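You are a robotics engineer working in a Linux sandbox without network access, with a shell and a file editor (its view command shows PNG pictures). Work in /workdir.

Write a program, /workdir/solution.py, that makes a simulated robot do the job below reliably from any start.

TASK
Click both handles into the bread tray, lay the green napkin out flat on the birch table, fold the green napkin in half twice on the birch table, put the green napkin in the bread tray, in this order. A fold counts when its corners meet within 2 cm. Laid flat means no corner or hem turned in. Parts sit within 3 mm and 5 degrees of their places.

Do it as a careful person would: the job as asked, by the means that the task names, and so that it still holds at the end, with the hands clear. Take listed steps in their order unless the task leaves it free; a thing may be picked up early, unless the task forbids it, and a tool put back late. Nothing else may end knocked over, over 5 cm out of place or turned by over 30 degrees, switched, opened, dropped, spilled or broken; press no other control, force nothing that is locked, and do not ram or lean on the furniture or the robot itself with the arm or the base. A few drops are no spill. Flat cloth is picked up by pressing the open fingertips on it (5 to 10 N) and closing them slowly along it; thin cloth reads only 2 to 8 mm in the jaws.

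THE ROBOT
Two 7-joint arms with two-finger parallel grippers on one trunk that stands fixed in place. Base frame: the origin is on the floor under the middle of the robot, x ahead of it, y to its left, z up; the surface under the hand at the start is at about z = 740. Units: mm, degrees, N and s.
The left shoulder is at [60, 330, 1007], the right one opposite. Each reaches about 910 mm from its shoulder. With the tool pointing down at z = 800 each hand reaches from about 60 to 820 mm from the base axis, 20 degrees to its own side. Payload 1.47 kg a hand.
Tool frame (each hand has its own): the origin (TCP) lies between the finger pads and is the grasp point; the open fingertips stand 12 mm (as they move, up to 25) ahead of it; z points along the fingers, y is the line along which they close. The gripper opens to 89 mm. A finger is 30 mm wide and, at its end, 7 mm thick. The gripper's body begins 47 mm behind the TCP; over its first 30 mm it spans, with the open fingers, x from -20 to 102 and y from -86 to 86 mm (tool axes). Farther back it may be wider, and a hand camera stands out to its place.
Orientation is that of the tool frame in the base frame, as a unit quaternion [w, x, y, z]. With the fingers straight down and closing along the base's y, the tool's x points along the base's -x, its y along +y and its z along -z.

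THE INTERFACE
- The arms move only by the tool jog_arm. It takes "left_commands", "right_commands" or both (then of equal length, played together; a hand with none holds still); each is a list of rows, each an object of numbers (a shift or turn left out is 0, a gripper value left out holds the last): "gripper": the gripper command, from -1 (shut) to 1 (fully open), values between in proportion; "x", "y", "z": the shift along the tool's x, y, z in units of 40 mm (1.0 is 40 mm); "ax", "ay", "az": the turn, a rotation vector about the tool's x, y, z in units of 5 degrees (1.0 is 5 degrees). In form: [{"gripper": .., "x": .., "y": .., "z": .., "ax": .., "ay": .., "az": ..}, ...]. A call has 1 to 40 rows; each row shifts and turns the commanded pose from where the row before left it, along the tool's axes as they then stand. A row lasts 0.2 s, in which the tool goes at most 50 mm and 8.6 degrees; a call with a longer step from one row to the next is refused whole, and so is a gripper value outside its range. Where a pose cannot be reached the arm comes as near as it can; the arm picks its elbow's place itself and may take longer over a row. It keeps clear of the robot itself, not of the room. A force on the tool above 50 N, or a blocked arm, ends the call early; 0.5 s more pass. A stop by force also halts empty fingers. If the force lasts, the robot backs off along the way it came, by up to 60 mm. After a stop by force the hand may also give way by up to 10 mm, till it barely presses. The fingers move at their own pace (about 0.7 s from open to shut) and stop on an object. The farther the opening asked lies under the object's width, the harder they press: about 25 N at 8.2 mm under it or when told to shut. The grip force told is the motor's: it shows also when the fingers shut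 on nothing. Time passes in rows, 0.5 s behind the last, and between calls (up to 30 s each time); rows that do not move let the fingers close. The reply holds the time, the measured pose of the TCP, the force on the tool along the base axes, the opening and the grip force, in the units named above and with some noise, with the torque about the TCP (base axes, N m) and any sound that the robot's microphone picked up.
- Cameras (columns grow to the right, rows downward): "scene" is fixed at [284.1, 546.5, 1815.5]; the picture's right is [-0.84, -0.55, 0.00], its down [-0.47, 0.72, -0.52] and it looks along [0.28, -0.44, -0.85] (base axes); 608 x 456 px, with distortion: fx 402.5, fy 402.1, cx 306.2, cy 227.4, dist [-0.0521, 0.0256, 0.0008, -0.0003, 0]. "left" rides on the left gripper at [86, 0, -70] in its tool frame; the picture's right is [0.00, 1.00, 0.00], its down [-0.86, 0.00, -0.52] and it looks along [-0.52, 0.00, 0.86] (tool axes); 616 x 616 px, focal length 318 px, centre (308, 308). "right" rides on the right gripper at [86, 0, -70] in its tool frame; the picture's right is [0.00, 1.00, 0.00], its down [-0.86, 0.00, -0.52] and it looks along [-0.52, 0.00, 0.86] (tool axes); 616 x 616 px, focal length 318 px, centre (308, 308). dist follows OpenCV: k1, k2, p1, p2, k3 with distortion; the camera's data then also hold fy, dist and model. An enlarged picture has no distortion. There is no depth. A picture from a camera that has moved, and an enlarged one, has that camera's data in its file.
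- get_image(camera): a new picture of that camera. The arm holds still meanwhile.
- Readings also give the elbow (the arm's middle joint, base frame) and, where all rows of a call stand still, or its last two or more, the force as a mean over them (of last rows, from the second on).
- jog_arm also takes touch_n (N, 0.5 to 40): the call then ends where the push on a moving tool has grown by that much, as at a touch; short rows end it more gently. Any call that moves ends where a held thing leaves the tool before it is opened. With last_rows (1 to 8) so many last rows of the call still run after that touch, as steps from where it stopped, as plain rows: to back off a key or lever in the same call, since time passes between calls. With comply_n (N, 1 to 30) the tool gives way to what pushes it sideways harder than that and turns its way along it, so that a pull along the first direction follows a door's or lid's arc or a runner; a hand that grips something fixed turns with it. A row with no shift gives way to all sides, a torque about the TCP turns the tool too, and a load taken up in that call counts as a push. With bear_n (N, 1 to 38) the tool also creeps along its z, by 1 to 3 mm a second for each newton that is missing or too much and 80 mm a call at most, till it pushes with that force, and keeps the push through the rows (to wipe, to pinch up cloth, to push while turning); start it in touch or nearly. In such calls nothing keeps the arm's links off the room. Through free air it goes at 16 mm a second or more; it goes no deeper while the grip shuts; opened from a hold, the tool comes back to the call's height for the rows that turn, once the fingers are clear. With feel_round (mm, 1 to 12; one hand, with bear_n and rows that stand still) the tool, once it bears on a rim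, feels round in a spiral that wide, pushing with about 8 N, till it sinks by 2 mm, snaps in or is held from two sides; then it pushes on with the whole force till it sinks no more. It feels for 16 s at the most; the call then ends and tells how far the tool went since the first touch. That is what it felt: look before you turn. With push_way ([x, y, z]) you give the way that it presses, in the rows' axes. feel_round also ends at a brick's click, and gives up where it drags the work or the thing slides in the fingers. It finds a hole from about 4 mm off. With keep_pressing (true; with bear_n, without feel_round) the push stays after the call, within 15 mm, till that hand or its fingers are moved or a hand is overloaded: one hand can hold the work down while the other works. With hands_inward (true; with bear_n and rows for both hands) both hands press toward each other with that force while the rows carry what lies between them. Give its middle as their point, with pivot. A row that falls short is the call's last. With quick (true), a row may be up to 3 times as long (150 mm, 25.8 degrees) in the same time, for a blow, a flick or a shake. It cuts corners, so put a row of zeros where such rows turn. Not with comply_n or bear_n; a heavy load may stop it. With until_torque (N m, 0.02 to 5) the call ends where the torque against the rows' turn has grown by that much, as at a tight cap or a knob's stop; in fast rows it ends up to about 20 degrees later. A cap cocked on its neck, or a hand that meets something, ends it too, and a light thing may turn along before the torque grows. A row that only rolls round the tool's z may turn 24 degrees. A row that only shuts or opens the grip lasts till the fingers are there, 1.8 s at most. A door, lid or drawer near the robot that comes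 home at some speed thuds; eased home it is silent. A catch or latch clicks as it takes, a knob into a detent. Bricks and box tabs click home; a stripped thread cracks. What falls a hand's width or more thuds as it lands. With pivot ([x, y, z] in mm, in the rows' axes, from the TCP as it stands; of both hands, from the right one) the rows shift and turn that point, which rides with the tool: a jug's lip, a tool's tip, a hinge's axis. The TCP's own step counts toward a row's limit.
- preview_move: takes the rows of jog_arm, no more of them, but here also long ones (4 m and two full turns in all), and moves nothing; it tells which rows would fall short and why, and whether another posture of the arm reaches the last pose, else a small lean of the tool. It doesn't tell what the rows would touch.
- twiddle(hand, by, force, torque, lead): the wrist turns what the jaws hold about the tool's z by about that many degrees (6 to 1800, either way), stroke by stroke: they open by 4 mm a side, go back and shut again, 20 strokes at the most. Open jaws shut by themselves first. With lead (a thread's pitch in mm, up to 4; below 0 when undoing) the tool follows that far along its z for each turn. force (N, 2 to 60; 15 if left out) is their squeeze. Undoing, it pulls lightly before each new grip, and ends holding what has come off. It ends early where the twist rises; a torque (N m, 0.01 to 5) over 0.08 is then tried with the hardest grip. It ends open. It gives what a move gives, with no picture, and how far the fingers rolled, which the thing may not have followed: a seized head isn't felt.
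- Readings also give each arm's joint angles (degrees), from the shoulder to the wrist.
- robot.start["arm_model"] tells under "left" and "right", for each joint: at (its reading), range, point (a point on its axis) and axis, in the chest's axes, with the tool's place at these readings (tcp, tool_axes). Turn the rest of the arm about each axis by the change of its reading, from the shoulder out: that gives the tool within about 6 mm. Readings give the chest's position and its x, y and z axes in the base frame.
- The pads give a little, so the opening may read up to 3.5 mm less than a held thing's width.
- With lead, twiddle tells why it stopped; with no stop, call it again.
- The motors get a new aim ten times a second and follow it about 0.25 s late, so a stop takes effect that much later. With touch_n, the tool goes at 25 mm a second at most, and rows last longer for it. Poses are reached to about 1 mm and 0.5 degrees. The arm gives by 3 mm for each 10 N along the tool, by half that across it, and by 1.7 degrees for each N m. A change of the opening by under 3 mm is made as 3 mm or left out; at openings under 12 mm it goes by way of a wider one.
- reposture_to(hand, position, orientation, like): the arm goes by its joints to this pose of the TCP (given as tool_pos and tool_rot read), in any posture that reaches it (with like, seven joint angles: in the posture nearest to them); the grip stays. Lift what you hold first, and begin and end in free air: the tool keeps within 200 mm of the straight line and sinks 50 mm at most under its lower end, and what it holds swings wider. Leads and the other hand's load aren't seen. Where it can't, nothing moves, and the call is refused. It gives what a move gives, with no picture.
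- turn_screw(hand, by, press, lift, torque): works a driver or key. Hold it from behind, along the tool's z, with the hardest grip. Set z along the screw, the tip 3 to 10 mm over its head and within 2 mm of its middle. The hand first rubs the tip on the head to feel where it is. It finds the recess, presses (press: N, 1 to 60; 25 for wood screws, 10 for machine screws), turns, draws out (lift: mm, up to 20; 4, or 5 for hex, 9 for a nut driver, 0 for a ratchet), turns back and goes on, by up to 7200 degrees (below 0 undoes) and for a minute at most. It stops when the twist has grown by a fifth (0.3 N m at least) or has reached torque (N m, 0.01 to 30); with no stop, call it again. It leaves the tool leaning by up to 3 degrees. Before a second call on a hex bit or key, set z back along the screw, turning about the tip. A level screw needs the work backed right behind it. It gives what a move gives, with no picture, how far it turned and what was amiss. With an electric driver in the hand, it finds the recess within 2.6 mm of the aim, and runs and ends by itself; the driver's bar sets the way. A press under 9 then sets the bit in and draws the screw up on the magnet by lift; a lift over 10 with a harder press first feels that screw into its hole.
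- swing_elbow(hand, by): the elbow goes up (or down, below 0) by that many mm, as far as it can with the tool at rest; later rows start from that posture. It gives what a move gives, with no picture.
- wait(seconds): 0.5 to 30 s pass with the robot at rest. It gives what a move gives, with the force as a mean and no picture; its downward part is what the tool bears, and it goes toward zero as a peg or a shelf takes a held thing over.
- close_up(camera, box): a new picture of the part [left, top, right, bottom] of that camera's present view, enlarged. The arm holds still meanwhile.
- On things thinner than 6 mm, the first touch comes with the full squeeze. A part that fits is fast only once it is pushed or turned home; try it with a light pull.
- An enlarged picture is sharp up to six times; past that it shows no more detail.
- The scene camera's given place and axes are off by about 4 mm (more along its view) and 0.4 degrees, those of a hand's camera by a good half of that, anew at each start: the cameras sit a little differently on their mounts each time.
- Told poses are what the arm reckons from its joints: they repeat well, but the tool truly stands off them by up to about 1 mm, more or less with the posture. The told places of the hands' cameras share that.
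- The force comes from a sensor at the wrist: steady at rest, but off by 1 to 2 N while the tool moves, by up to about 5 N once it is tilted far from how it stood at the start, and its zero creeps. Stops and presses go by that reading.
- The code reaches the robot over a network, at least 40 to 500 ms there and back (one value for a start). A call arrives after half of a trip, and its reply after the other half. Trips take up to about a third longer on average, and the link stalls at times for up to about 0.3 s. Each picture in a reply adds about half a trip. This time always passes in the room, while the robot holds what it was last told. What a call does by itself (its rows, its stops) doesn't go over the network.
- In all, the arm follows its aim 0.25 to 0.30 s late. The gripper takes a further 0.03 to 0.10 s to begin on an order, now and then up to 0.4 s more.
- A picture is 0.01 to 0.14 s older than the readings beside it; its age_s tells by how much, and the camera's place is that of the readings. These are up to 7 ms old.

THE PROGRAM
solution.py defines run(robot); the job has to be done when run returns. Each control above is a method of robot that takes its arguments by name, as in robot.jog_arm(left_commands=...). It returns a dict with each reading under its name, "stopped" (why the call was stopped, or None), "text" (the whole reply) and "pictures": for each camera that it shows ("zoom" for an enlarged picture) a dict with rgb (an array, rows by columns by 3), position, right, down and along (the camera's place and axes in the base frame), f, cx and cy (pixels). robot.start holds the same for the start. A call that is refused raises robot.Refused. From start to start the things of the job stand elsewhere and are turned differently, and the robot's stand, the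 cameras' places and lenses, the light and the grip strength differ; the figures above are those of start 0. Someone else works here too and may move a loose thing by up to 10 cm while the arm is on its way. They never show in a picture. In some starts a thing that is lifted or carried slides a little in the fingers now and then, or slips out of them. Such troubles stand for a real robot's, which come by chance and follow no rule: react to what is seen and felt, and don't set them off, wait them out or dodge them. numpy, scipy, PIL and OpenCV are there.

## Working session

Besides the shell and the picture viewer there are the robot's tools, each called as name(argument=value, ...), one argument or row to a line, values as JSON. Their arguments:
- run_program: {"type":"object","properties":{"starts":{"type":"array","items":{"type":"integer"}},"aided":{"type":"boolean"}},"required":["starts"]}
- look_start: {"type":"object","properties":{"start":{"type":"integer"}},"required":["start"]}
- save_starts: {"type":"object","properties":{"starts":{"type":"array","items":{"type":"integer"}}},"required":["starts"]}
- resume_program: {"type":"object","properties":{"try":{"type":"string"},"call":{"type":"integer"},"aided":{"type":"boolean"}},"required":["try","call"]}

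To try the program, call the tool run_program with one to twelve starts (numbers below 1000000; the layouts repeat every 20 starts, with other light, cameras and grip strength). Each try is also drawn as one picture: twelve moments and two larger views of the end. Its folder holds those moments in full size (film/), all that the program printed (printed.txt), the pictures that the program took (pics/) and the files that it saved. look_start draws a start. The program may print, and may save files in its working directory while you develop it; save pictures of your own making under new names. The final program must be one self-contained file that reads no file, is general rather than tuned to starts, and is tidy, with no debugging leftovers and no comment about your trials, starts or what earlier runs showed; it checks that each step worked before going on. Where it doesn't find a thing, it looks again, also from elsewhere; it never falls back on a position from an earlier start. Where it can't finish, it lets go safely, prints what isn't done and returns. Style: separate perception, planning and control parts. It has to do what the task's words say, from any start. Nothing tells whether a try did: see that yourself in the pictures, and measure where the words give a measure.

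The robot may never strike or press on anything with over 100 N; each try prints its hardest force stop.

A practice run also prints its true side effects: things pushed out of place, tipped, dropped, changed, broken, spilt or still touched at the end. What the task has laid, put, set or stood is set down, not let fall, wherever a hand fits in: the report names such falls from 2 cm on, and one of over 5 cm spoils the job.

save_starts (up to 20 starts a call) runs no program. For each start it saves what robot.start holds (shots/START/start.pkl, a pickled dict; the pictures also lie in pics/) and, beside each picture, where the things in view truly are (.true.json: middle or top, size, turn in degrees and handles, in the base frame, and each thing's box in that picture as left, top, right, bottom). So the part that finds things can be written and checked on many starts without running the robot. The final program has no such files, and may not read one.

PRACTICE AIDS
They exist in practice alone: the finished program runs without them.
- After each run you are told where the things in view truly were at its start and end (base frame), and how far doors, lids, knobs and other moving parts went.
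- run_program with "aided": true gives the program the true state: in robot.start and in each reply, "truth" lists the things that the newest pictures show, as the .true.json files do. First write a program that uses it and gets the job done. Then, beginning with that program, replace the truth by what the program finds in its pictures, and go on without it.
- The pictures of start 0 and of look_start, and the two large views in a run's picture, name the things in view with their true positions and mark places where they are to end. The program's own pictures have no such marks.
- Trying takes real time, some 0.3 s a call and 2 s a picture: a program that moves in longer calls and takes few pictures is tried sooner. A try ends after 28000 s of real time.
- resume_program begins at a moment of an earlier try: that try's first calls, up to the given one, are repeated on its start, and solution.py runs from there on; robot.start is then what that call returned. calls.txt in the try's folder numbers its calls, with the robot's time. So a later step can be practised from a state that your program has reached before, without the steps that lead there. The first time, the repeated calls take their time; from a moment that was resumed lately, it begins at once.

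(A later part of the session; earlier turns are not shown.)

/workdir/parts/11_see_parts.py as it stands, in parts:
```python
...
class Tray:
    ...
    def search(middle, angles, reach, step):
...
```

```bash
cd /workdir; cat parts/30_ctl.py parts/31_ctl_cloth.py parts/50_napkin.py
```

```text
# ----------------------------------------------------------------- control

def grip_value(opening):
    return float(np.clip(2 * opening / FULL_OPENING - 1, -1, 1))


def rows_along(path, openings=()):
    """The rows that lead from the first pose through the others, the first of them with these openings."""
    rows = []
    for last, p in zip(path[:-1], path[1:]):
        axes = tool_axes(last)
        shift = axes.T @ (p[:3] - last[:3]) / 40
        turn = Rotation.from_matrix(axes.T @ tool_axes(p)).as_rotvec(degrees=True) / 5
        rows.append(dict(zip(("x", "y", "z", "ax", "ay", "az"), map(float, np.r_[shift, turn]))))
    for row, opening in zip(rows, openings):
        if opening is not None:
            row["gripper"] = grip_value(opening)
    return rows


class Arms:
    """Moves the hands to poses in the base frame and takes their pictures."""

    def __init__(self, robot):
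        self.robot = robot
        self.reading = robot.start
        self.clicks = 0
        self.camera_offsets = {hand: [] for hand in HANDS}

    def call(self, name, **arguments):
        reply = getattr(self.robot, name)(**arguments)
        if "time" in reply:
            self.reading = reply
        self.clicks += len(re.findall(r"heard:.*(?:snap|click)", reply["text"]))
        return reply

    def axes(self, hand):
        w, x, y, z = self.reading[hand + "_tool_rot"]
        return Rotation.from_quat([x, y, z, w]).as_matrix()

    def pose(self, hand):
        wrist = self.reading[hand + "_joint angles"][6] * (1 if hand == "left" else -1)
        return pose_of(self.place(hand), self.axes(hand), easy_yaw(hand, self.place(hand)) + wrist)

    def place(self, hand):
        return np.array(self.reading[hand + "_tool_pos"], float)

    def gap(self, hand):
        return self.reading[hand + "_finger_gap"]

    def squeeze(self, hand):
        return self.reading[hand + "_gripper_force"]

    def force(self, hand):
        return np.array(self.reading.get(hand + "_mean force", self.reading[hand + "_ft_force"]))

    def load(self, hand):
        """The force (N) and the moment (N mm) on the tool."""
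        return np.array([self.force(hand), 1000 * np.array(self.reading[hand + "_moment"])])

    def fingertips(self, hand):
        return self.place(hand) + FINGERTIP * self.axes(hand)[:, 2]

    def jog(self, rows, **options):
        """Play the hands' rows; returns why they were stopped, or None."""
        for first in range(0, max(map(len, rows.values())), 40):
            commands = {hand + "_commands": r[first:first + 40] for hand, r in rows.items()}
            stopped = self.call("jog_arm", **commands, **options)["stopped"]
            if stopped:
                return stopped
        return None

    def move(self, goals, step=48., turn=8., opening=None, rest=0, **options):
        """Take each hand through its list of poses, in step, and stay there for some rows."""
        paths = paths_in_step({hand: [self.pose(hand), *np.atleast_2d(g)] for hand, g in goals.items()}, step, turn)
        openings = opening if isinstance(opening, dict) else dict.fromkeys(goals, opening)
        for _ in range(3):
            stopped = self.jog({hand: rows_along(path + path[-1:] * rest, [openings.get(hand)])
                                for hand, path in paths.items()}, **options)
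            if not stopped or "left the tool" not in stopped or min(map(self.gap, goals)) < .8:
                break
            paths = remaining(paths, {hand: self.pose(hand) for hand in goals}, step, turn)
        return stopped

    def shifted(self, hand, x=0., y=0., z=0.):
        return self.pose(hand) + [x, y, z, 0, 0, 0]

    def grip(self, hands, openings, **options):
        rows = [{"gripper": grip_value(opening)} for opening in openings]
        return self.jog(dict.fromkeys(hands, rows), **options)

    def wait(self, seconds):
        self.call("wait", seconds=seconds)

    def _trued(self, hand, picture):
        """The picture with its camera's place set right by where the fingers show."""
        picture.position -= np.median(self.camera_offsets[hand]) * self.axes(hand)[:, 1]
        return picture

    def picture(self, hand):
        picture = Picture(self.call("get_image", camera=hand)["pictures"][hand])
        self.camera_offsets[hand].append(finger_offset(picture, self.place(hand), self.axes(hand)))
        return self._trued(hand, picture)

    def close_up(self, hand, pixels, margin=12):
        """An enlarged picture of the square around these pixels."""
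        low, high = np.min(pixels, 0), np.max(pixels, 0)
        size = int(np.clip((high - low).max() + 2 * margin, 100, 616))
        left, top = np.clip((low + high - size) / 2, 0, 616 - size).astype(int).tolist()
        reply = self.call("close_up", camera=hand, box=[left, top, left + size, top + size])
        return self._trued(hand, Picture(reply["pictures"]["zoom"]))


PRESS = 11.             # N on the fingertips in a pinch
ARM_LAG = 2             # rows by which the arm follows its orders later than the fingers do
JAMMED = 4.8            # a wider gap than this means that a bit of cloth stands crosswise


class ClothHands:
    """Pinches cloth up from a surface and lets it go again."""

    def __init__(self, arms):
        self.arms = arms

    def holds(self, hands=HANDS, tightly=False):
        """Whether the hands have cloth; only jaws that are tightly shut are sure to hold every layer of it."""
        return all(.8 < self.arms.gap(hand) < (JAMMED if tightly else 14) for hand in hands)

    def hover(self, pinches, height):
        routes = {}
        for hand, pinch in pinches.items():
            goal = pinch.pose(pinch.width, height)
            over = pose(goal, max(goal[2], min(self.arms.pose(hand)[2], 900)), goal[3], goal[4:])
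            routes[hand] = [leaned_to_reach(hand, over), leaned_to_reach(hand, goal)]
        self.arms.move(routes, opening={hand: pinch.width for hand, pinch in pinches.items()}, rest=1)

    def _slide(self, pinches, openings, **options):
        """Work the jaws through these openings while the anchored fingertips stay in place."""
        rows = {}
        for hand, pinch in pinches.items():
            path = [pinch.pose(opening) for opening in openings[hand]]
            rows[hand] = rows_along(path + path[-1:] * ARM_LAG, [None] * ARM_LAG + list(openings[hand][1:]))
        self.arms.jog({hand: [{}] * (6 if options else 0) + r for hand, r in rows.items()}, **options)

    def _level(self, pinches):
        """Press down on stacks of layers, and tilt each hand till both its fingertips bear."""
        arms = self.arms
        unloaded = {hand: arms.load(hand) for hand in pinches}
        arms.jog({hand: [{}] * 8 for hand in pinches}, bear_n=PRESS)
        for _ in range(3):
            lacks = {hand: .45 - pinch.sliding_share(*arms.load(hand) - unloaded[hand]) for hand, pinch in pinches.items()}
            if max(map(abs, lacks.values())) < .22:
                break
            rows = {}
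            for hand, pinch in pinches.items():
                before = pinch.pose(pinch.width)
                pinch.step += 2.2 * np.clip(lacks[hand], -.5, .5)
                rows[hand] = rows_along([before] + [pinch.pose(pinch.width)] * 5)
            arms.jog(rows, bear_n=PRESS)

    def pinch(self, pinches, layered=()):
        """Press the open fingertips down and close them; tells whether each hand has cloth.

        A hand that has to hold loose layers shuts anew above any bit of cloth that has jammed crosswise."""
        arms = self.arms
        goals = {hand: pinch.pose(pinch.width, 5) for hand, pinch in pinches.items()}
        if any(distance(arms.place(hand), p[:3]) > 90 for hand, p in goals.items()):
            self.hover(pinches, 50)
        arms.move({hand: [p + [0, 0, 20, 0, 0, 0], p] for hand, p in goals.items()}, step=16, rest=2)
        if any(distance(arms.place(hand)[:2], p[:2]) > 6 for hand, p in goals.items()):
            return False
        if all(pinch.step > LAYER for pinch in pinches.values()):
            self._level(pinches)
        self._slide(pinches, {hand: np.linspace(pinch.width, 9, 7) for hand, pinch in pinches.items()}, bear_n=PRESS)
        arms.move({hand: arms.shifted(hand, z=.27 * arms.force(hand)[2]) for hand in pinches}, rest=2)
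        arms.grip(pinches, [0])
        self._shut_anew([hand for hand in pinches if hand in layered and arms.gap(hand) > JAMMED], 7.)
        for _ in range(2):
            self._shut_anew([hand for hand in pinches if arms.squeeze(hand) < 15], 0.)
        return self.holds(pinches) and self.holds([hand for hand in pinches if hand in layered], tightly=True)

    def _shut_anew(self, hands, higher):
        if hands:
            self.arms.jog({hand: [{"gripper": grip_value(self.arms.gap(hand) + 5)}, {"z": -higher / 40}, {},
                                  {"gripper": -1.}] for hand in hands})

    def let_go(self, hands=HANDS, opening=36):
        self.arms.grip(hands, [opening / 3, opening])
        self.rise(hands)

    def withdraw(self, hands=HANDS):
        """Open the leaning hands and draw them back along their fingers."""
        arms = self.arms
        arms.grip(hands, [10, 26])
        arms.move({hand: [backed_off(arms.pose(hand), 40), backed_off(arms.pose(hand), 60) + [0, 0, 120, 0, 0, 0]]
                   for hand in hands}, step=25)

    def rise(self, hands=HANDS, by=90):
        self.arms.move({hand: leaned_to_reach(hand, self.arms.shifted(hand, z=by)) for hand in hands})

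    def iron(self, strokes):
        """Press the shut fingertips down, and slide one of them outward."""
        arms = self.arms
        if any(distance(arms.place(hand), stroke.pose(3)[:3]) > 130 for hand, stroke in strokes.items()):
            self.hover(strokes, 60)
        arms.move({hand: [stroke.pose(3, height) for height in (40, 24, 7)] for hand, stroke in strokes.items()},
                  step=14, opening=3)
        arms.jog({hand: [{}] * 7 for hand in strokes}, bear_n=5)
        self._slide(strokes, dict.fromkeys(strokes, [3., 9.]))
        self._slide(strokes, {hand: np.linspace(9, stroke.width, 10) for hand, stroke in strokes.items()}, bear_n=6)
        self.rise(strokes)

    def lay_flaps(self, way, hands=HANDS, raised=0.):
        """Let go of upright flaps, tip them over if they are raised, and stroke them flat in this direction."""
        arms = self.arms
        feet = {hand: Pinch(arms.place(hand)[:2], way, 32. + raised, arms.pose(hand)[3]) for hand in hands}
        self._slide(feet, {hand: np.linspace(3, foot.width, 4) for hand, foot in feet.items()})
        arms.move({hand: [arms.shifted(hand, *raised * way), arms.shifted(hand, *raised * way, 36 - raised / 2)]
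                   for hand in hands}, step=20)
        self.iron({hand: flap_stroke(foot.anchor, way, foot.yaw, raised) for hand, foot in feet.items()})


ATTEMPTS = 4
NAPKIN_VIEWS = [(520., 270.), (460., 60.), (650., 380.), (380., 400.), (680., 60.), (480., -150.), (450., -400.)]


class NapkinJob:
    """Spreads the napkin out, folds it and lays it in the tray."""

    def __init__(self, arms, tray):
        self.arms, self.tray = arms, tray
        self.hands = ClothHands(arms)
        self.last_seen = np.array(NAPKIN_VIEWS[0])

    def view(self, hand, xy, away, others=None, level=TABLE):
        """The cloth as one hand's camera sees it from over a place, or None."""
        self.arms.move({hand: viewing_pose(hand, xy, away), **(others or {})}, opening={hand: FULL_OPENING})
        mask = cloth_mask(self.arms.picture(hand))
        if mask is None:
            return None
        picture = self.arms.close_up(hand, np.argwhere(mask)[:, ::-1])
        mask = cloth_mask(picture)
        return None if mask is None else Cloth(picture, mask, level + 1)

    def survey(self, away=540.):
        """The whole napkin, wherever it lies."""
        for xy in [self.last_seen, *NAPKIN_VIEWS]:
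            for _ in range(3):
                hand, other = HANDS if xy[1] > -170 else HANDS[::-1]
                cloth = self.view(hand, xy, away, {other: PARK[other]})
                if cloth is None or cloth.area < 4000:
                    break
                if distance(cloth.middle, xy) < 60:
                    self.last_seen = cloth.middle
                    return cloth
                xy = cloth.middle
        raise Trouble("the napkin is nowhere to be seen")

    def flatten(self):
        """Work the napkin till it lies flat and square in its place; gives its outline."""
        ironed, area, idle = False, 0., 0
        for count in range(30):
            cloth = self.survey()
            quad = Quad(cloth)
            slack = min(8. + count / 3, 11.)
            flawed = quad.flawed_corners(slack)
            if is_spread(quad, slack + 1) and not flawed:
                return quad
            if is_spread(quad, 22.) and flawed and not ironed:
                self.iron_corners(quad, flawed)
                ironed = True
                continue
            idle = 0 if cloth.area > area + .02 * NAPKIN ** 2 else idle + 1
            pair = is_spread(quad, 22.) and flipping_pair(quad, self.tray, idle % 3 == 2)
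            if not pair and cloth.area > .55 * NAPKIN ** 2:
                pair = best_pair(cloth, self.tray, idle % 3 == 2)
            if pair:
                self.relay(pair)
            else:
                self.shake_out(cloth)
            ironed, area = False, max(area, cloth.area) if pair else 0.
        raise Trouble("the napkin does not come to lie flat")

    def iron_corners(self, quad, corners):
        for row in ({"right": 0, "left": 3}, {"right": 1, "left": 2}):
            strokes = {hand: corner_stroke(hand, quad, k) for hand, k in row.items() if k in corners}
            if strokes:
                self.hands.iron(strokes)

    def relay(self, pair):
        """Lift the napkin by two neighbouring corners and lay it down anew."""
        if not self.hands.pinch(pair.pinches):
            self.hands.let_go()
            return
        self.hang(pair.turn, NAPKIN - 2 * INSET)
        self.lay(stops_outward(NAPKIN - FLAP))
        self.hands.lay_flaps(direction(0))

    def spacing(self):
        return distance(self.arms.place("left")[:2], self.arms.place("right")[:2])

    def hang(self, turn, widest):
        """Hold the napkin up between the hands, and pull it taut."""
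        arms = self.arms
        yaws = {hand: nearest_turn(90, np.clip(arms.pose(hand)[3] + turn, 1, 359), 180) for hand in HANDS}
        clear = {hand: leaned_to_reach(hand, arms.shifted(hand, z=70)) for hand in HANDS}
        spacing = np.clip(self.spacing(), 180, widest) - 6
        arms.move(by_hand([clear, abreast(WORK, 1145, spacing, yaws)]), step=40, rest=1)
        if arms.move(abreast(WORK, 1145, widest, yaws), step=5, touch_n=2.):
            arms.move(abreast(WORK, 1145, self.spacing() - 6, yaws))

    def lay(self, stops):
        """Lay the hanging napkin down, once it has stopped swinging at the first stop."""
        arms, spacing = self.arms, self.spacing()
        yaws = {hand: nearest_turn(90, arms.pose(hand)[3], 180) for hand in HANDS}
        legs = [abreast((x, y), z, spacing, yaws, lean) for x, y, z, lean in stops]
        arms.move(legs[0], step=30, rest=3)
        arms.move(by_hand(legs[1:]), step=30)
        self.last_seen = WORK

    def shake_out(self, cloth):
        """Get two neighbouring corners of the crumpled napkin into the hands, and spread it by them."""
        hands = self.hands
        pinch = reachable_pinch("left", outer_corners(cloth), self.tray)
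        if pinch is None or self.tray.depth(cloth.middle) > -40:
            self.fetch_back(cloth)
        elif not hands.pinch({"left": pinch}):
            hands.let_go(["left"])
        elif not self.trail() or not self.take_corner("right", trailing_corners, [430, 110], 480):
            self.set_down("left", np.array([430., 330.]))
        else:
            self.hang(0., 480.)
            self.lay(stops_inward(min(NAPKIN, NAPKIN ** 2 / (self.spacing() + 40)) - 10))
            hands.let_go(["left"])
            if self.take_corner("left", neighbouring_corners, WORK + [20, 40], 520):
                self.hang(0., NAPKIN)
                self.lay(stops_outward(NAPKIN - FLAP))
            hands.let_go()

    def fetch_back(self, cloth):
        """Bring the napkin to the middle of the work place, from the tray or from afar."""
        hand, pinch = middle_pinch(cloth, self.tray)
        if not self.hands.pinch({hand: pinch}):
            self.hands.let_go([hand])
            return
        self.hands.rise([hand], 350)
        self.arms.move({hand: leaned_to_reach(hand, pose(WORK, 1110, pinch.yaw))}, step=36)
        self.set_down(hand, WORK + [0, 80])

    def set_down(self, hand, xy):
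        yaw = self.arms.pose(hand)[3]
        self.arms.move({hand: [leaned_to_reach(hand, pose(xy, z, yaw)) for z in (920, 780)]})
        self.hands.let_go([hand])
        self.last_seen = xy

    def trail(self):
        """Let the napkin hang from the left hand, and draw its lowest corner out along the table."""
        arms = self.arms
        yaw = np.clip(arms.pose("left")[3], 90, 270)
        stops = ((60, 1250), (-125, 1250), (270, 1020), (370, 900), (400, 880))
        legs = [arms.shifted("left", z=80), *(pose([430, y], z, yaw) for y, z in stops)]
        legs = [leaned_to_reach("left", p) for p in legs]
        arms.move({"left": legs[:3]}, rest=3)
        arms.move({"left": legs[3:]}, step=30)
        return self.hands.holds(["left"])

    def take_corner(self, hand, choose, xy, away):
        """Look at the napkin that the other hand holds, and pinch a chosen corner; tells whether it got one."""
        other = HANDS[hand == "left"]
        held = self.arms.place(other)[:2]
        for _ in range(3):
            cloth = self.hands.holds([other]) and self.view(hand, xy, away)
            pinch = cloth and reachable_pinch(hand, choose(cloth, held), self.tray, held)
            if not pinch:
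                break
            if self.hands.pinch({hand: pinch}):
                return True
            self.hands.let_go([hand])
        self.arms.move({hand: PARK[hand]})
        return False

    def fold(self, quad, fold):
        """Make a fold; gives the new outline, or None if the napkin has to be spread out anew."""
        if not self.insist(self.carry_edge, quad, fold):
            return None
        quad = Quad(self.survey(200. + .8 * max(fold.size)))
        return quad if is_well_folded(quad, fold.size) else None

    def insist(self, step, quad, *arguments):
        """Try a step till it works, for as long as the napkin keeps its shape; gives its result, or None."""
        size, middle = quad.sides[:2], quad.middle
        for _ in range(4):
            result = step(quad, *arguments)
            if result:
                return result
            quad = Quad(self.survey())
            if not quad.is_rectangle(size, 12.) or quad.bulge > BULGE or distance(quad.middle, middle) > 60:
                break
        return None

    def take_edge(self, quad, fold):
        """Pinch up one edge of the flat or folded napkin at its two corners; gives the pinches, or None."""
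        hands, hems = self.hands, fold.hems(quad)
        tips = {hand: quad.corners[fold.starts[hand]] for hand in HANDS}
        pinches, free = {}, HANDS
        for _ in range(3):
            hands.hover({hand: fold.pinch(quad, hand, tips[hand], 10.) for hand in free}, 45)
            tips.update({hand: corner_near(self.arms.picture(hand), tips[hand], *hems[hand]) for hand in free})
            if any(tip is None for tip in tips.values()):
                hands.rise(free)
                break
            pinches.update({hand: fold.pinch(quad, hand, tips[hand], 7.) for hand in free})
            hands.pinch({hand: pinches[hand] for hand in free}, fold.layered)
            free = [hand for hand in free if not hands.holds([hand], hand in fold.layered)]
            if not free:
                return pinches
            hands.lay_flaps(-hems["left"][1], free)
        if len(free) == 1:
            hands.lay_flaps(-hems["left"][1], [hand for hand in HANDS if hand not in free])
        return None

    def carry_edge(self, quad, fold):
        """Carry one edge over to the opposite one; tells whether it got there."""
        arms = self.arms
        pinches = self.take_edge(quad, fold)
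        if pinches is None:
            return False
        starts = {hand: arms.pose(hand) for hand in HANDS}
        targets = {hand: quad.corners[fold.ends[hand]] for hand in HANDS}
        goals, hem, way = fold_goals(fold, pinches, targets)

        def carry_to(*shares, step=28):
            arms.move({hand: [fold_pose(starts[hand], goals[hand], share) for share in shares] for hand in HANDS},
                      step=step, rest=1)

        carry_to(.1, .2)
        if not self.hands.holds() or any(cloth_left(arms.picture(hand), pinch.anchor, pinch.out, direction(pinch.yaw))
                                         for hand, pinch in pinches.items()):
            carry_to(.1, 0.)
            self.hands.lay_flaps(-way)
            return False
        carry_to(.47, .53, .86)
        for hand, side in zip(HANDS, (1, -1)):
            seen = corner_near(arms.picture(hand), targets[hand], side * hem, -way)
            targets[hand] = targets[hand] if seen is None else seen
        goals, hem, way = fold_goals(fold, pinches, targets)
        carry_to(.955, step=12)
        self.hands.lay_flaps(way, raised=14.)
        self.last_seen = (quad.middle + (targets["left"] + targets["right"]) / 2) / 2
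        return True

    def take_end(self, hand, quad):
        """Pinch up all four layers at one end of the last fold; gives the place, or None."""
        pinch, k = spine_pinch(hand, quad), {"right": 1, "left": 2}[hand]
        self.hands.hover({hand: pinch}, 50)
        still_there = corner_near(self.arms.picture(hand), quad.corners[k], *quad.hems(k)) is not None
        if still_there and self.hands.pinch({hand: pinch}, [hand]):
            return pinch.anchor
        self.hands.let_go([hand])
        return None

    def lift(self, quad):
        """Hang the folded napkin up taut by both ends of its last fold; gives the hands' spacing, or None."""
        arms, along = self.arms, unit(quad.corners[2] - quad.corners[1])
        left = self.take_end("left", quad)
        if left is None:
            return None
        arms.move({"left": leaning_apart("left", left, TABLE + 16, arms.pose("left")[3], along)}, step=15, turn=6)
        right = self.take_end("right", quad)
        if right is None:
            self.hands.withdraw(["left"])
            return None
        middle, spacing = (left + right) / 2, distance(left, right) - 4
        arms.move(curtain(middle, along, spacing, LIFTING), step=20, turn=6, rest=2)
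        arms.move(curtain(middle, along, spacing + 26, LIFTING[-1:]), step=1.2, touch_n=2.5)
        if self.hands.holds():
            return distance(arms.fingertips("left"), arms.fingertips("right")) - 3
        arms.move(curtain(middle, along, spacing, [*LIFTING[1::-1], (0, 766)]), step=20)
        self.hands.withdraw()
        return None

    def put_away(self, quad):
        """Carry the folded napkin into the tray; tells whether it lies well there."""
        arms, tray = self.arms, self.tray
        spacing = self.insist(self.lift, quad)
        if not spacing:
            return False
        arms.move(curtain(tray.middle, tray_line(tray), spacing, OVER_TRAY), step=30, rest=3)
        arms.move(curtain(tray.middle, tray_line(tray), spacing, INTO_TRAY), step=16, rest=1)
        self.hands.withdraw()
        self.last_seen = tray.middle
        cloth = self.view("right", tray.middle, 380., {"left": PARK["left"]}, TRAY_FLOOR + 2)
        return cloth is not None and lies_in_tray(Quad(cloth), tray)


def do_job(arms, open_steps):
    """Work through the steps, striking each off the list while it holds."""
    handles = HandleJob(arms)
    handles.run()
    napkin, napkin_steps = NapkinJob(arms, handles.tray), open_steps[1:]
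    for _ in range(ATTEMPTS):
        open_steps[:] = napkin_steps
        quad = napkin.flatten()
        open_steps.pop(0)
        for fold in FOLDS:
            quad = quad and napkin.fold(quad, fold)
        if quad:
            open_steps.pop(0)
            napkin.tray = handles.tray_now()
            if napkin.put_away(quad):
                open_steps.pop(0)
                return
    raise Trouble("the napkin does not stay folded corner on corner")


def stand_clear(arms):
    """Set down whatever is still held, and take the hands away."""
    holding = [hand for hand in HANDS if .8 < arms.gap(hand) < 14]
    if holding:
        arms.move({hand: pose(arms.pose(hand), TABLE + 32, arms.pose(hand)[3]) for hand in holding}, step=5, touch_n=3)
        arms.grip(holding, [30])
    arms.move({hand: [pose(arms.pose(hand), max(arms.pose(hand)[2], 900), arms.pose(hand)[3], arms.pose(hand)[4:]),
                      PARK[hand]] for hand in HANDS})


def run(robot):
    arms = Arms(robot)
    open_steps = ["click both handles into the tray", "lay the napkin out flat", "fold the napkin in half twice",
                  "put the napkin in the tray"]
    try:
        do_job(arms, open_steps)
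    except (Trouble, robot.Refused) as trouble:
        print(f"Not done: {', '.join(open_steps)} ({trouble}).")
    stand_clear(arms)
```

```bash
cd /workdir; cat dev/layers.py; cat dev/shim2.py dev/shim3.py dev/x1.py; python3 dev/layers.py 070
```

```text
import sys,re,glob,numpy as np,ast
for d in sorted(glob.glob(f'/workdir/runs/{sys.argv[1]}_*'),key=lambda d:int(d.split('start')[1])):
    L=open(d+'/log.txt').read().split('\n')
    i0=[i for i,l in enumerate(L) if l.startswith('! flat')]
    if not i0: continue
    L=L[i0[0]:]; order=None; hand={}; fold=1; print('==',d.split('start')[1]); seen=[]
    for n,l in enumerate(L):
        for h,p in re.findall(r'\| ([lr]) (\[[^\]]*\])',l): hand[h]=np.array(ast.literal_eval(p))
        m=re.search(r'true (\[\[.*\]\])',l)
        if m:
            T=np.array(ast.literal_eval(m[1]))
            if order is None:
                c=T.mean(0); f=lambda sx,sy:int(np.argmax(sx*T[:,0]+sy*T[:,1])); order=[f(1,-1),f(1,1),f(-1,1),f(-1,-1)]
                print(' flat ',T[order].tolist())
            T=T[order]
        if l.startswith('> corner'):
            seen.append(re.findall(r'\[[^\]]*\]',l.split('true')[0]))
            if 805<hand['l'][2]<825 and L[n-1].startswith('    #') and 'g2.' in L[n-1]+'g2.' and float(re.findall(r' g([\d.]+)/',L[n-1])[0])<14:
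                print(' carry',T.tolist(),'tipz',round(hand['l'][2]-24.5),round(hand['r'][2]-24.5),'gaps',re.findall(r' g([\d.]+)/',L[n-1]))
                nxt=[x for x in L[n:] if x.startswith('    #')][0]
                print('   seen',[x.split('true')[0][9:].replace('  ',' ') for x in L[n:n+2]],'rel',[np.array(ast.literal_eval(p))[:2].round().tolist() for h,p in re.findall(r'\| ([lr]) (\[[^\]]*\])',nxt)])
        if l.startswith('! fold'):
            print(' f%d   '%fold,T.tolist()); fold+=1
            if fold==3: break
def scene(arms, point, size=400, tag=""):
    if not hasattr(_Dbg, "scene"):
        _Dbg.scene = Picture(arms.call("get_image", camera="scene")["pictures"]["scene"])
    P = _Dbg.scene; u = P.pixels(point); s = int(P.focal * size / distance(P.position, point))
    l, t = int(np.clip(u[0] - s / 2, 0, 608 - s)), int(np.clip(u[1] - s / 2, 0, 456 - s))
    im = arms.call("close_up", camera="scene", box=[l, t, l + s, t + s])["pictures"]["zoom"]["rgb"]
    _snaps[0] += 1
    cv2.imwrite("s%02d_sc_%s.png" % (_snaps[0], tag), (255 * (np.asarray(im) / 255.) ** .7).astype(np.uint8)[::-1, ::-1, ::-1])
    print("> scene", tag, _true())
def side(arms, point, size=330, tag=""):
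    """the left camera, from wherever it is"""
    R = arms.axes("left"); pos = arms.place("left") + R @ CAMERA_IN_TOOL
    snap(arms, "left", size, tag, point); print("> side", tag, _true())
_snaps = [0]
def snap(arms, hand, size=110, tag="", point=None):
    R = arms.axes(hand); pos = arms.place(hand) + R @ CAMERA_IN_TOOL
    point = arms.place(hand) + 20 * R[:, 2] if point is None else point
    loc = np.array([R[:, 1], R @ [-.856, 0, -.517], R @ [-.517, 0, .856]]) @ (point - pos)
    u = 308 + 318 * loc[:2] / loc[2]; s = int(np.clip(318 * size / loc[2], 40, 616))
    l, t = np.clip(u - s / 2, 0, 616 - s).astype(int).tolist()
    im = arms.call("close_up", camera=hand, box=[l, t, l + s, t + s])["pictures"]["zoom"]["rgb"]
    _snaps[0] += 1
    im = (255 * (np.asarray(im) / 255.) ** .7).astype(np.uint8)
    cv2.imwrite("s%02d_%s_%s.png" % (_snaps[0], hand[0], tag), im[::-1, ::-1, ::-1])
def _wrap(cls, name, before=None, after=None):
    f = getattr(cls, name)
    def g(self, *a, **k):
        if before: before(self, *a, **k)
        r = f(self, *a, **k)
        if after: after(self, r, *a, **k)
        return r
    setattr(cls, name, g)
def _true():
    t = (_truth("green napkin") or [None])[0]
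    return t and np.array(t["own_corners"]).astype(int).tolist()
def _spread():
    c = _true()
    return c and round(max(distance(a, np.array(b)) for a in c for b in c))
def _viewed(job, c, *a, **k):
    if c is None: return
    note_cloth(c, a[0])
    q = Quad(c); print("q  t=%d" % job.arms.reading["time"], q.corners.round().astype(int).tolist(), "sides", q.sides.round(), "gaps", q.gaps.round(), "waves", np.round(q.waves), "cr", (q.creases * 1000).round(), "bulge", round(q.bulge * 1000))
    _Dbg.quad = q
_wrap(NapkinJob, "view", after=_viewed)
for _n in ("relay", "hang", "lay", "shake_out", "iron_corners", "fetch_back", "put_away"):
    _wrap(NapkinJob, _n, before=lambda self, *a, _n=_n, **k: print("> " + _n, *[round(x, 1) for x in a if isinstance(x, (int, float))], *[x for x in a if isinstance(x, list) and _n != "lay"], *["pair %d %s" % (x.turn, ("side" if abs(x.turn) > 45 else "") + ("flip" if x.flips else "same")) for x in a if isinstance(x, Pair)]))
def _corner_shots(job, hand, ks, tag):
    for k in ks:
        snap(job.arms, hand, 90, tag + str(k), np.r_[_Dbg.quad.corners[k], 748])
def _rel():
    c = _true()
    if not c: return ""
    c = np.array(c); far = [distance(a, c[0]) > 150 for a in c]
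    if any(far):
        a, b = c[np.array(far)], c[~np.array(far)]
        return "%s %s" % (np.diff(a, axis=0).tolist(), np.diff(b, axis=0).tolist())
    return "%d %s" % (_spread(), (c[1:] - c[0]).tolist())
def _folded(job, r, quad, fold):
    n = 1 + (fold is FOLDS[1])
    print("! fold%d" % n, r is not None, "t=%d" % job.arms.reading["time"], _rel().replace(", ", ","))
    if CORNERS: _corner_shots(job, "left", (0, 1) if n == 1 else (0,), "f%d_" % n)
def _put(job, r, quad):
    print("! put", r, "t=%d" % job.arms.reading["time"], _rel().replace(", ", ","))
    if CORNERS: _corner_shots(job, "right", (0,), "put")
CORNERS = True
_wrap(NapkinJob, "flatten", after=lambda self, r: print("! flat t=%d" % self.arms.reading["time"]))
_wrap(NapkinJob, "fold", after=_folded)
_wrap(NapkinJob, "put_away", after=_put)
_wrap(ClothHands, "pinch", after=lambda self, r, P, *a: print("> pinched", r, {h[0]: (p.anchor.round().tolist(), round(heading(p.out)), self.arms.gap(h)) for h, p in P.items()}, "steps", [round(p.step, 1) for p in P.values()]))
_corner_near = corner_near
def corner_near(picture, tip, *a):
    r = _corner_near(picture, tip, *a); print("> corner", tip.round(1), "->", None if r is None else r.round(1), "true", _true()); return r
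_wrap(NapkinJob, "lay", before=lambda self, s: print("> hanging", _spread(), _true(), [self.arms.gap(h) for h in HANDS]), after=lambda self, r, s: print("> down", _spread(), _true(), [self.arms.gap(h) for h in HANDS]))
def _say(tag):
    print("> " + tag, _rel().replace(", ", ","), _true() and _true()[0], [_Dbg.arms.gap(h) for h in HANDS])
_wrap(NapkinJob, "take_end", after=lambda self, r, hand, *a: _say("end " + hand))
_wrap(NapkinJob, "lift", before=lambda self, q: _say("before"))
SNAPS = False
_wrap(ClothHands, "pinch", after=lambda self, r, *a: SNAPS and [snap(self.arms, h, 90, "pinch") for h in HANDS])
_wrap(NapkinJob, "lift", after=lambda self, r, q: _say("lifted %s" % (r and round(r))))
_wrap(ClothHands, "withdraw", before=lambda self, *a: _say("laid"))
def _h(h): return None if h is None else "bar %s tilt %.1f miss %.2f" % (h.bar.round(1), h.tilt, h.miss)
_held = held_handle
def held_handle(picture, tcp, axes):
    h = _held(picture, tcp, axes); print("> held", (axes.T @ (h.bar - tcp)).round(1), "tip", (axes.T @ (h.points([0, 0, 59]) - tcp)).round(1), "miss %.2f" % h.miss); return h
_fs = find_socket
def find_socket(*a):
    r = _fs(*a); print("> socket", r and r[0].round(1)); return r
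for _n in ("fetch_standing", "fetch_loose", "insert", "is_fast", "hand_over", "lay_down"):
    _wrap(HandleJob, _n, after=lambda self, r, *a, _n=_n, **k: print("> did", _n, r, "t=%d" % self.arms.reading["time"]))
ATTEMPTS = 1
def _limit(job, *a, **k):
    if job.arms.reading["time"] > 500: raise Trouble("dev time limit")
_wrap(NapkinJob, "relay", before=_limit); _wrap(NapkinJob, "shake_out", before=_limit)
== 20
 flat  [[637, -61, 741], [651, 288, 741], [308, 299, 759], [283, -47, 742]]
 carry [[637, -60, 741], [631, 0, 791], [308, 14, 807], [283, -43, 742]] tipz 792 793 gaps ['2.0', '6.9']
   seen ['[628.5 -66.2] -> [634.3 -61.5] ', '[284.5 -47.1] -> [284.4 -41.1] '] rel [[624.0, -24.0], [299.0, -4.0]]
 f1    [[639, -64, 741], [633, -70, 748], [288, -52, 741], [282, -46, 741]]
 carry [[358, -48, 790], [357, -51, 814], [293, -55, 741], [286, -49, 741]] tipz 793 792 gaps ['2.0', '2.8']
   seen ['[290.9 123.5] -> [294.5 114.8] ', '[282.8 -49.9] -> [285.8 -49.6] '] rel [[340.0, 102.0], [332.0, -39.0]]
 f2    [[302, -41, 758], [276, -55, 746], [285, -60, 741], [283, -53, 741]]
== 21
 flat  [[629, -53, 750], [611, 298, 749], [269, 266, 762], [276, -76, 741]]
 carry [[626, -49, 750], [629, 10, 800], [290, -9, 816], [273, -69, 741]] tipz 793 792 gaps ['1.9', '1.7']
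   seen ['[629. -55.4] -> [627.8 -51.9] ', '[279.6 -74. ] -> [277.9 -69.6] '] rel [[612.0, -16.0], [289.0, -32.0]]
 f1    [[630, -57, 745], [633, -61, 747], [282, -81, 741], [275, -80, 741]]
 carry [[352, -70, 797], [352, -77, 795], [285, -82, 741], [277, -81, 741]] tipz 793 793 gaps ['1.9', '1.9']
   seen ['[265.8 94.7] -> [265.  92.7] ', '[277.3 -78.5] -> [277.1 -83.5] '] rel [[312.0, 78.0], [322.0, -67.0]]
 f2    [[274, -86, 742], [261, -88, 751], [282, -84, 741], [276, -83, 741]]
== 22
 flat  [[634, -59, 752], [639, 286, 748], [293, 286, 751], [290, -62, 745]]
 carry [[634, -62, 753], [636, 6, 796], [303, 3, 808], [289, -58, 745]] tipz 792 793 gaps ['2.3', '1.9']
   seen ['[634.7 -60.3] -> [630.2 -65.8] ', '[284.3 -62.5] -> [286.2 -57.5] '] rel [[615.0, -29.0], [303.0, -21.0]]
 f1    [[646, -73, 741], [644, -81, 750], [293, -70, 741], [290, -60, 742]]
 carry [[362, -55, 802], [362, -67, 805], [301, -70, 741], [296, -60, 742]] tipz 793 792 gaps ['1.9', '1.9']
   seen ['[286. 106.4] -> [286. 100.4] ', '[286.9 -69.4] -> [295. -72.4] '] rel [[332.0, 80.0], [340.0, -59.0]]
 f2    [[303, -60, 746], [286, -73, 741], [299, -77, 741], [293, -66, 741]]
== 24
 flat  [[617, -64, 741], [637, 286, 741], [286, 289, 751], [278, -64, 742]]
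 carry [[617, -60, 741], [634, -2, 792], [304, 3, 808], [277, -56, 742]] tipz 792 792 gaps ['2.1', '2.1']
   seen ['[630.5 -66.9] -> [621. -65.3] ', '[280.3 -63.6] -> [279.4 -56.1] '] rel [[613.0, -29.0], [291.0, -20.0]]
 f1    [[631, -66, 741], [625, -75, 755], [275, -68, 744], [276, -67, 741]]
 carry [[348, -61, 793], [347, -72, 814], [282, -72, 744], [283, -70, 741]] tipz 794 793 gaps ['12.3', '2.7']
   seen ['[274.3 110.9] -> [277.2 106.8] ', '[272.8 -67.2] -> [278.8 -68.8] '] rel [[323.0, 90.0], [325.0, -56.0]]
 f2    [[286, -63, 759], [277, -68, 742], [280, -73, 742], [282, -71, 741]]
== 25
 flat  [[639, -64, 741], [671, 280, 745], [321, 292, 741], [289, -54, 745]]
 carry [[639, -65, 741], [639, -5, 793], [298, 11, 792], [290, -53, 746]] tipz 792 793 gaps ['2.2', '2.2']
   seen ['[630.3 -70.4] -> [639.6 -65.9] ', '[290.6 -53.9] -> [294.2 -52.1] '] rel [[631.0, -30.0], [308.0, -16.0]]
 f1    [[641, -73, 741], [637, -104, 742], [297, -49, 754], [286, -55, 741]]
 carry [[441, 63, 756], [361, -67, 792], [302, -50, 754], [291, -56, 741]] tipz 792 792 gaps ['4.3', '2.2']
   seen ['[304.5 106.8] -> [304.7 107.8] ', '[286.8 -63.7] -> [291.7 -55.6] '] rel [[351.0, 112.0], [338.0, -47.0]]
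 f2    [[413, 72, 750], [280, -50, 755], [293, -59, 747], [289, -58, 741]]
== 26
 flat  [[630, -58, 747], [630, 277, 752], [286, 311, 741], [280, -37, 741]]
 carry [[630, -56, 748], [620, 10, 805], [280, 29, 792], [280, -37, 741]] tipz 791 792 gaps ['9.6', '1.9']
   seen ['[622.2 -59.8] -> [621. -55.2] ', '[274.5 -36.3] -> [275.1 -34.8] '] rel [[607.0, -18.0], [292.0, 1.0]]
 f1    [[626, -66, 746], [621, -54, 751], [272, -39, 750], [279, -39, 741]]
 carry [[348, -40, 793], [348, -34, 796], [277, -41, 750], [284, -41, 741]] tipz 792 793 gaps ['1.6', '3.2']
   seen ['[282.5 134.7] -> [289.4 132.3] ', '[273.3 -40.4] -> [276.8 -41.1] '] rel [[333.0, 113.0], [324.0, -31.0]]
 f2    [[275, -38, 751], [275, -33, 751], [271, -43, 742], [281, -41, 741]]
== 29
 flat  [[634, -65, 752], [636, 287, 749], [294, 275, 755], [294, -79, 741]]
 carry [[635, -65, 752], [636, 2, 793], [291, -9, 794], [295, -80, 741]] tipz 793 792 gaps ['2.0', '2.0']
   seen ['[634.9 -64.3] -> [632.4 -64.9] ', '[294.1 -74.2] -> [292.8 -81.7] '] rel [[616.0, -29.0], [308.0, -44.0]]
 f1    [[643, -65, 743], [637, -83, 749], [288, -86, 752], [290, -90, 741]]
 carry [[362, -53, 792], [363, -85, 806], [294, -86, 753], [296, -91, 741]] tipz 792 793 gaps ['8.0', '2.0']
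   seen ['[281.7 87.6] -> [284.5 80.7] ', '[289.2 -84.7] -> [294.5 -92. ] '] rel [[331.0, 69.0], [339.0, -77.0]]
 f2    [[304, -72, 753], [273, -92, 741], [294, -93, 742], [296, -93, 741]]
== 35
 flat  [[637, -67, 756], [628, 274, 741], [286, 245, 746], [294, -99, 741]]
 carry [[634, -67, 758], [632, -6, 790], [302, -38, 802], [290, -96, 742]] tipz 792 793 gaps ['2.0', '2.0']
   seen ['[632.1 -70.5] -> [632.3 -72. ] ', '[ 289.6 -105.9] -> [ 292.6 -100.1] '] rel [[617.0, -37.0], [303.0, -63.0]]
 f1    [[643, -70, 745], [638, -80, 753], [298, -115, 747], [290, -110, 741]]
 carry [[359, -84, 807], [360, -98, 820], [304, -116, 747], [295, -111, 741]] tipz 793 794 gaps ['2.0', '2.3']
   seen ['[266.7 60.1] -> [275.3 55.5] ', '[ 286.9 -114.4] -> [ 294.5 -114.5] '] rel [[323.0, 41.0], [339.0, -96.0]]
 f2    [[289, -90, 746], [274, -105, 741], [294, -116, 748], [288, -111, 741]]
== 38
 flat  [[653, -67, 746], [636, 281, 750], [289, 263, 749], [312, -83, 741]]
 carry [[653, -67, 746], [643, 1, 817], [311, -24, 814], [308, -79, 741]] tipz 792 794 gaps ['1.5', '9.6']
   seen ['[656.2 -62.4] -> [659.6 -66.6] ', '[313.7 -93.7] -> [312.8 -84.3] '] rel [[645.0, -31.0], [323.0, -48.0]]
 f1    [[657, -71, 743], [661, -70, 745], [310, -86, 743], [309, -89, 741]]
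 carry [[393, -71, 790], [381, -87, 794], [316, -89, 742], [313, -89, 741]] tipz 793 793 gaps ['9.6', '3.0']
   seen ['[299.6 82. ] -> [300.6 82.5] ', '[306.1 -93.3] -> [314.1 -93. ] '] rel [[348.0, 72.0], [358.0, -77.0]]
 f2    [[310, -92, 751], [306, -99, 753], [313, -97, 742], [310, -98, 741]]
== 39
 flat  [[653, -63, 744], [649, 289, 752], [300, 267, 742], [304, -80, 741]]
 carry [[655, -58, 744], [649, 1, 801], [305, -13, 792], [307, -82, 741]] tipz 792 792 gaps ['2.0', '2.0']
   seen ['[653.4 -64.7] -> [651.8 -60.7] ', '[302.4 -78.7] -> [310.4 -77.9] '] rel [[637.0, -25.0], [322.0, -40.0]]
 f1    [[660, -62, 741], [659, -67, 748], [312, -93, 755], [305, -102, 741]]
 carry [[380, -90, 797], [381, -94, 795], [325, -98, 755], [319, -108, 741]] tipz 792 794 gaps ['4.0', '2.8']
   seen ['[288.8 75.1] -> [297.9 68.4] ', '[ 304.5 -101.5] -> [ 319.2 -102.7] '] rel [[345.0, 60.0], [363.0, -84.0]]
 f2    [[322, -105, 754], [310, -107, 755], [321, -107, 743], [316, -109, 741]]
```

```bash
cd /workdir; cat > dev/drift.py <<'E'
import sys,re,glob,numpy as np,ast
for d in sorted(glob.glob(f'/workdir/runs/{sys.argv[1]}_*'),key=lambda d:int(d.split('start')[1])):
    L=open(d+'/log.txt').read().split('\n')
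    i0=[i for i,l in enumerate(L) if l.startswith('! flat')]
    if not i0: continue
    order=None;T=None; out=[]
    for n,l in enumerate(L):
        m=re.search(r' T (\[\[.*\]\])',l)
        if m: T=np.array(ast.literal_eval(m[1]))
        m=re.search(r'true (\[\[.*\]\])',l)
        if m: T=np.array(ast.literal_eval(m[1]))
        if n==i0[0]:
            f=lambda sx,sy:int(np.argmax(sx*T[:,0]+sy*T[:,1])); order=[f(1,-1),f(1,1),f(-1,1),f(-1,-1)]
        for k in ('! fold2','> end right','> lifted','> laid','! put'):
            if l.startswith(k):
                r=np.array(ast.literal_eval(re.search(r'\[\[.*?\]\]',l)[0])) if '[[' in l else None
                if r is None or len(r)!=3: out.append((k,l[:80])); continue
                A=np.vstack([[0,0,0],r])[order]; A=A-A[3]
                out.append((k,' '.join('%4d%4d%4d |'%tuple(a) for a in A[:3])+' %d'%max(np.linalg.norm(a-b) for a in A for b in A)))
    print('==',d.split('start')[1])
    for k,s in out: print('  %-12s'%k,s)
E
python3 dev/drift.py 070
```

```text
== 20
  ! fold2        19  12  17 |   -7  -2   5 |    2  -7   0 | 31
  > end right    26  12  16 |   -6  -2   8 |    3  -7   0 | 35
  > lifted      -32  -2  30 |  -18 -13  -1 |   -2 -16   9 | 43
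  > laid         15  16  18 |  -18   9   9 |  -13   7   0 | 34
  ! put          15  16  18 |  -18   9   9 |  -13   7   0 | 34
== 21
  ! fold2        -2  -3   1 |  -15  -5  10 |    6  -1   0 | 23
  > end right     5  -4   2 |   -6  -6  12 |    6   0   0 | 18
  > lifted      -29  12  -8 |  -32   0  -1 |  -12   2  12 | 32
  > laid        -30  19   0 |  -23   4   5 |    0   4   0 | 35
  ! put         -30  19   0 |  -23   4   5 |    0   4   0 | 35
== 22
  ! fold2        10   6   5 |   -7  -7   0 |    6 -11   0 | 21
  > end right    12   6   5 |   -4  -7   0 |    8 -10   0 | 21
  > lifted      -10   1  25 |   -6  -5   3 |   -6  -7  10 | 26
  > laid         -2  16   5 |  -21  14   0 |   -8   6   0 | 25
  ! put          -2  16   5 |  -20  14   0 |   -7   6   0 | 24
== 24
  ! fold2         4   8  18 |   -5   3   1 |   -2  -2   1 | 20
  > end right     5   9  17 |   -4   4   1 |   -2  -1   1 | 20
  > lifted      -23  22   9 |   -5  18  -4 |   -2   2  -3 | 33
  > laid          6   7  20 |   -5   4   1 |   -4  -8   2 | 25
  ! put           4   7  19 |   -5   4   1 |   -4  -8   2 | 24
== 25
  ! fold2      ! fold2 False t=607 [] [[-9,8,14],[13,-9,-8]]
== 26
  ! fold2        -6   3  10 |   -6   8  10 |  -10  -2   1 | 14
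  > end right    -3  11  10 |   -6  11  12 |  -13  -1   3 | 17
  > lifted      -31  16  -3 |  -35  20  -6 |  -19   6 -14 | 40
  > laid        -11  13   9 |  -13  17  11 |  -18   5   4 | 24
  ! put         -12  13   9 |  -14  17  11 |  -18   5   3 | 24
== 29
  ! fold2         8  21  12 |  -23   1   0 |   -2   0   1 | 38
  > end right     1  21  12 |  -24  -1   0 |   -2   0   1 | 35
  > lifted      -29  21   3 |  -16  -1 -23 |  -17   4   0 | 36
  > laid        -10  22  10 |  -36   2   0 |  -10   5   1 | 36
  ! put         -11  22  10 |  -37   2   0 |  -11   6   2 | 37
== 35
  ! fold2         1  21   5 |  -14   6   0 |    6  -5   7 | 26
  > end right    12  17   5 |  -10   5   0 |    8  -5   7 | 25
  > lifted      -11   9  22 |   -7  -7   1 |  -11  -9  10 | 26
  > laid         -3  18   5 |  -25   8   1 |  -16   6   2 | 26
  ! put          -3  18   5 |  -25   8   1 |  -15   6   2 | 26
== 38
  ! fold2         0   6  10 |   -4  -1  12 |    3   1   1 | 13
  > end right     6   1  10 |   -2  -1  14 |    2   1   1 | 14
  > lifted      -18 -18  14 |  -21  -6  -3 |   -9  -5  -3 | 29
  > laid          3  -8   9 |  -12   4  13 |  -10   3   0 | 19
  ! put           4  -8   8 |  -12   5  13 |  -10   3   0 | 21
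== 39
  ! fold2         6   4  13 |   -6   2  14 |    5   2   2 | 16
  > end right     6   5  13 |   -6   4  15 |    5   2   4 | 16
  > lifted      -36  -1  15 |  -37   8  -1 |  -23   6  11 | 39
  > laid          5 -11  11 |   -8  -4  15 |    8 -17   9 | 21
  ! put           6 -11  12 |   -6  -4  15 |    8 -17   9 | 20
```

```bash
cd /workdir; python3 - <<'E'
from PIL import Image, ImageDraw
import glob
S=[20,21,22,24,26,29,35,38,39]
m=Image.new('RGB',(9*215,4*215))
for i,s in enumerate(S):
    for j,p in enumerate(['f1_0','f1_1','f2_0','put0']):
        l=glob.glob(f'runs/070_start{s}/s*_{p}.png')
        if l:
            im=Image.open(l[0]).resize((212,212)); ImageDraw.Draw(im).text((3,3),f'{s} {p}',fill=(255,0,0)); m.paste(im,(i*215,j*215))
m.save('tmp/m.png')
E
```

```text
(no output)
```

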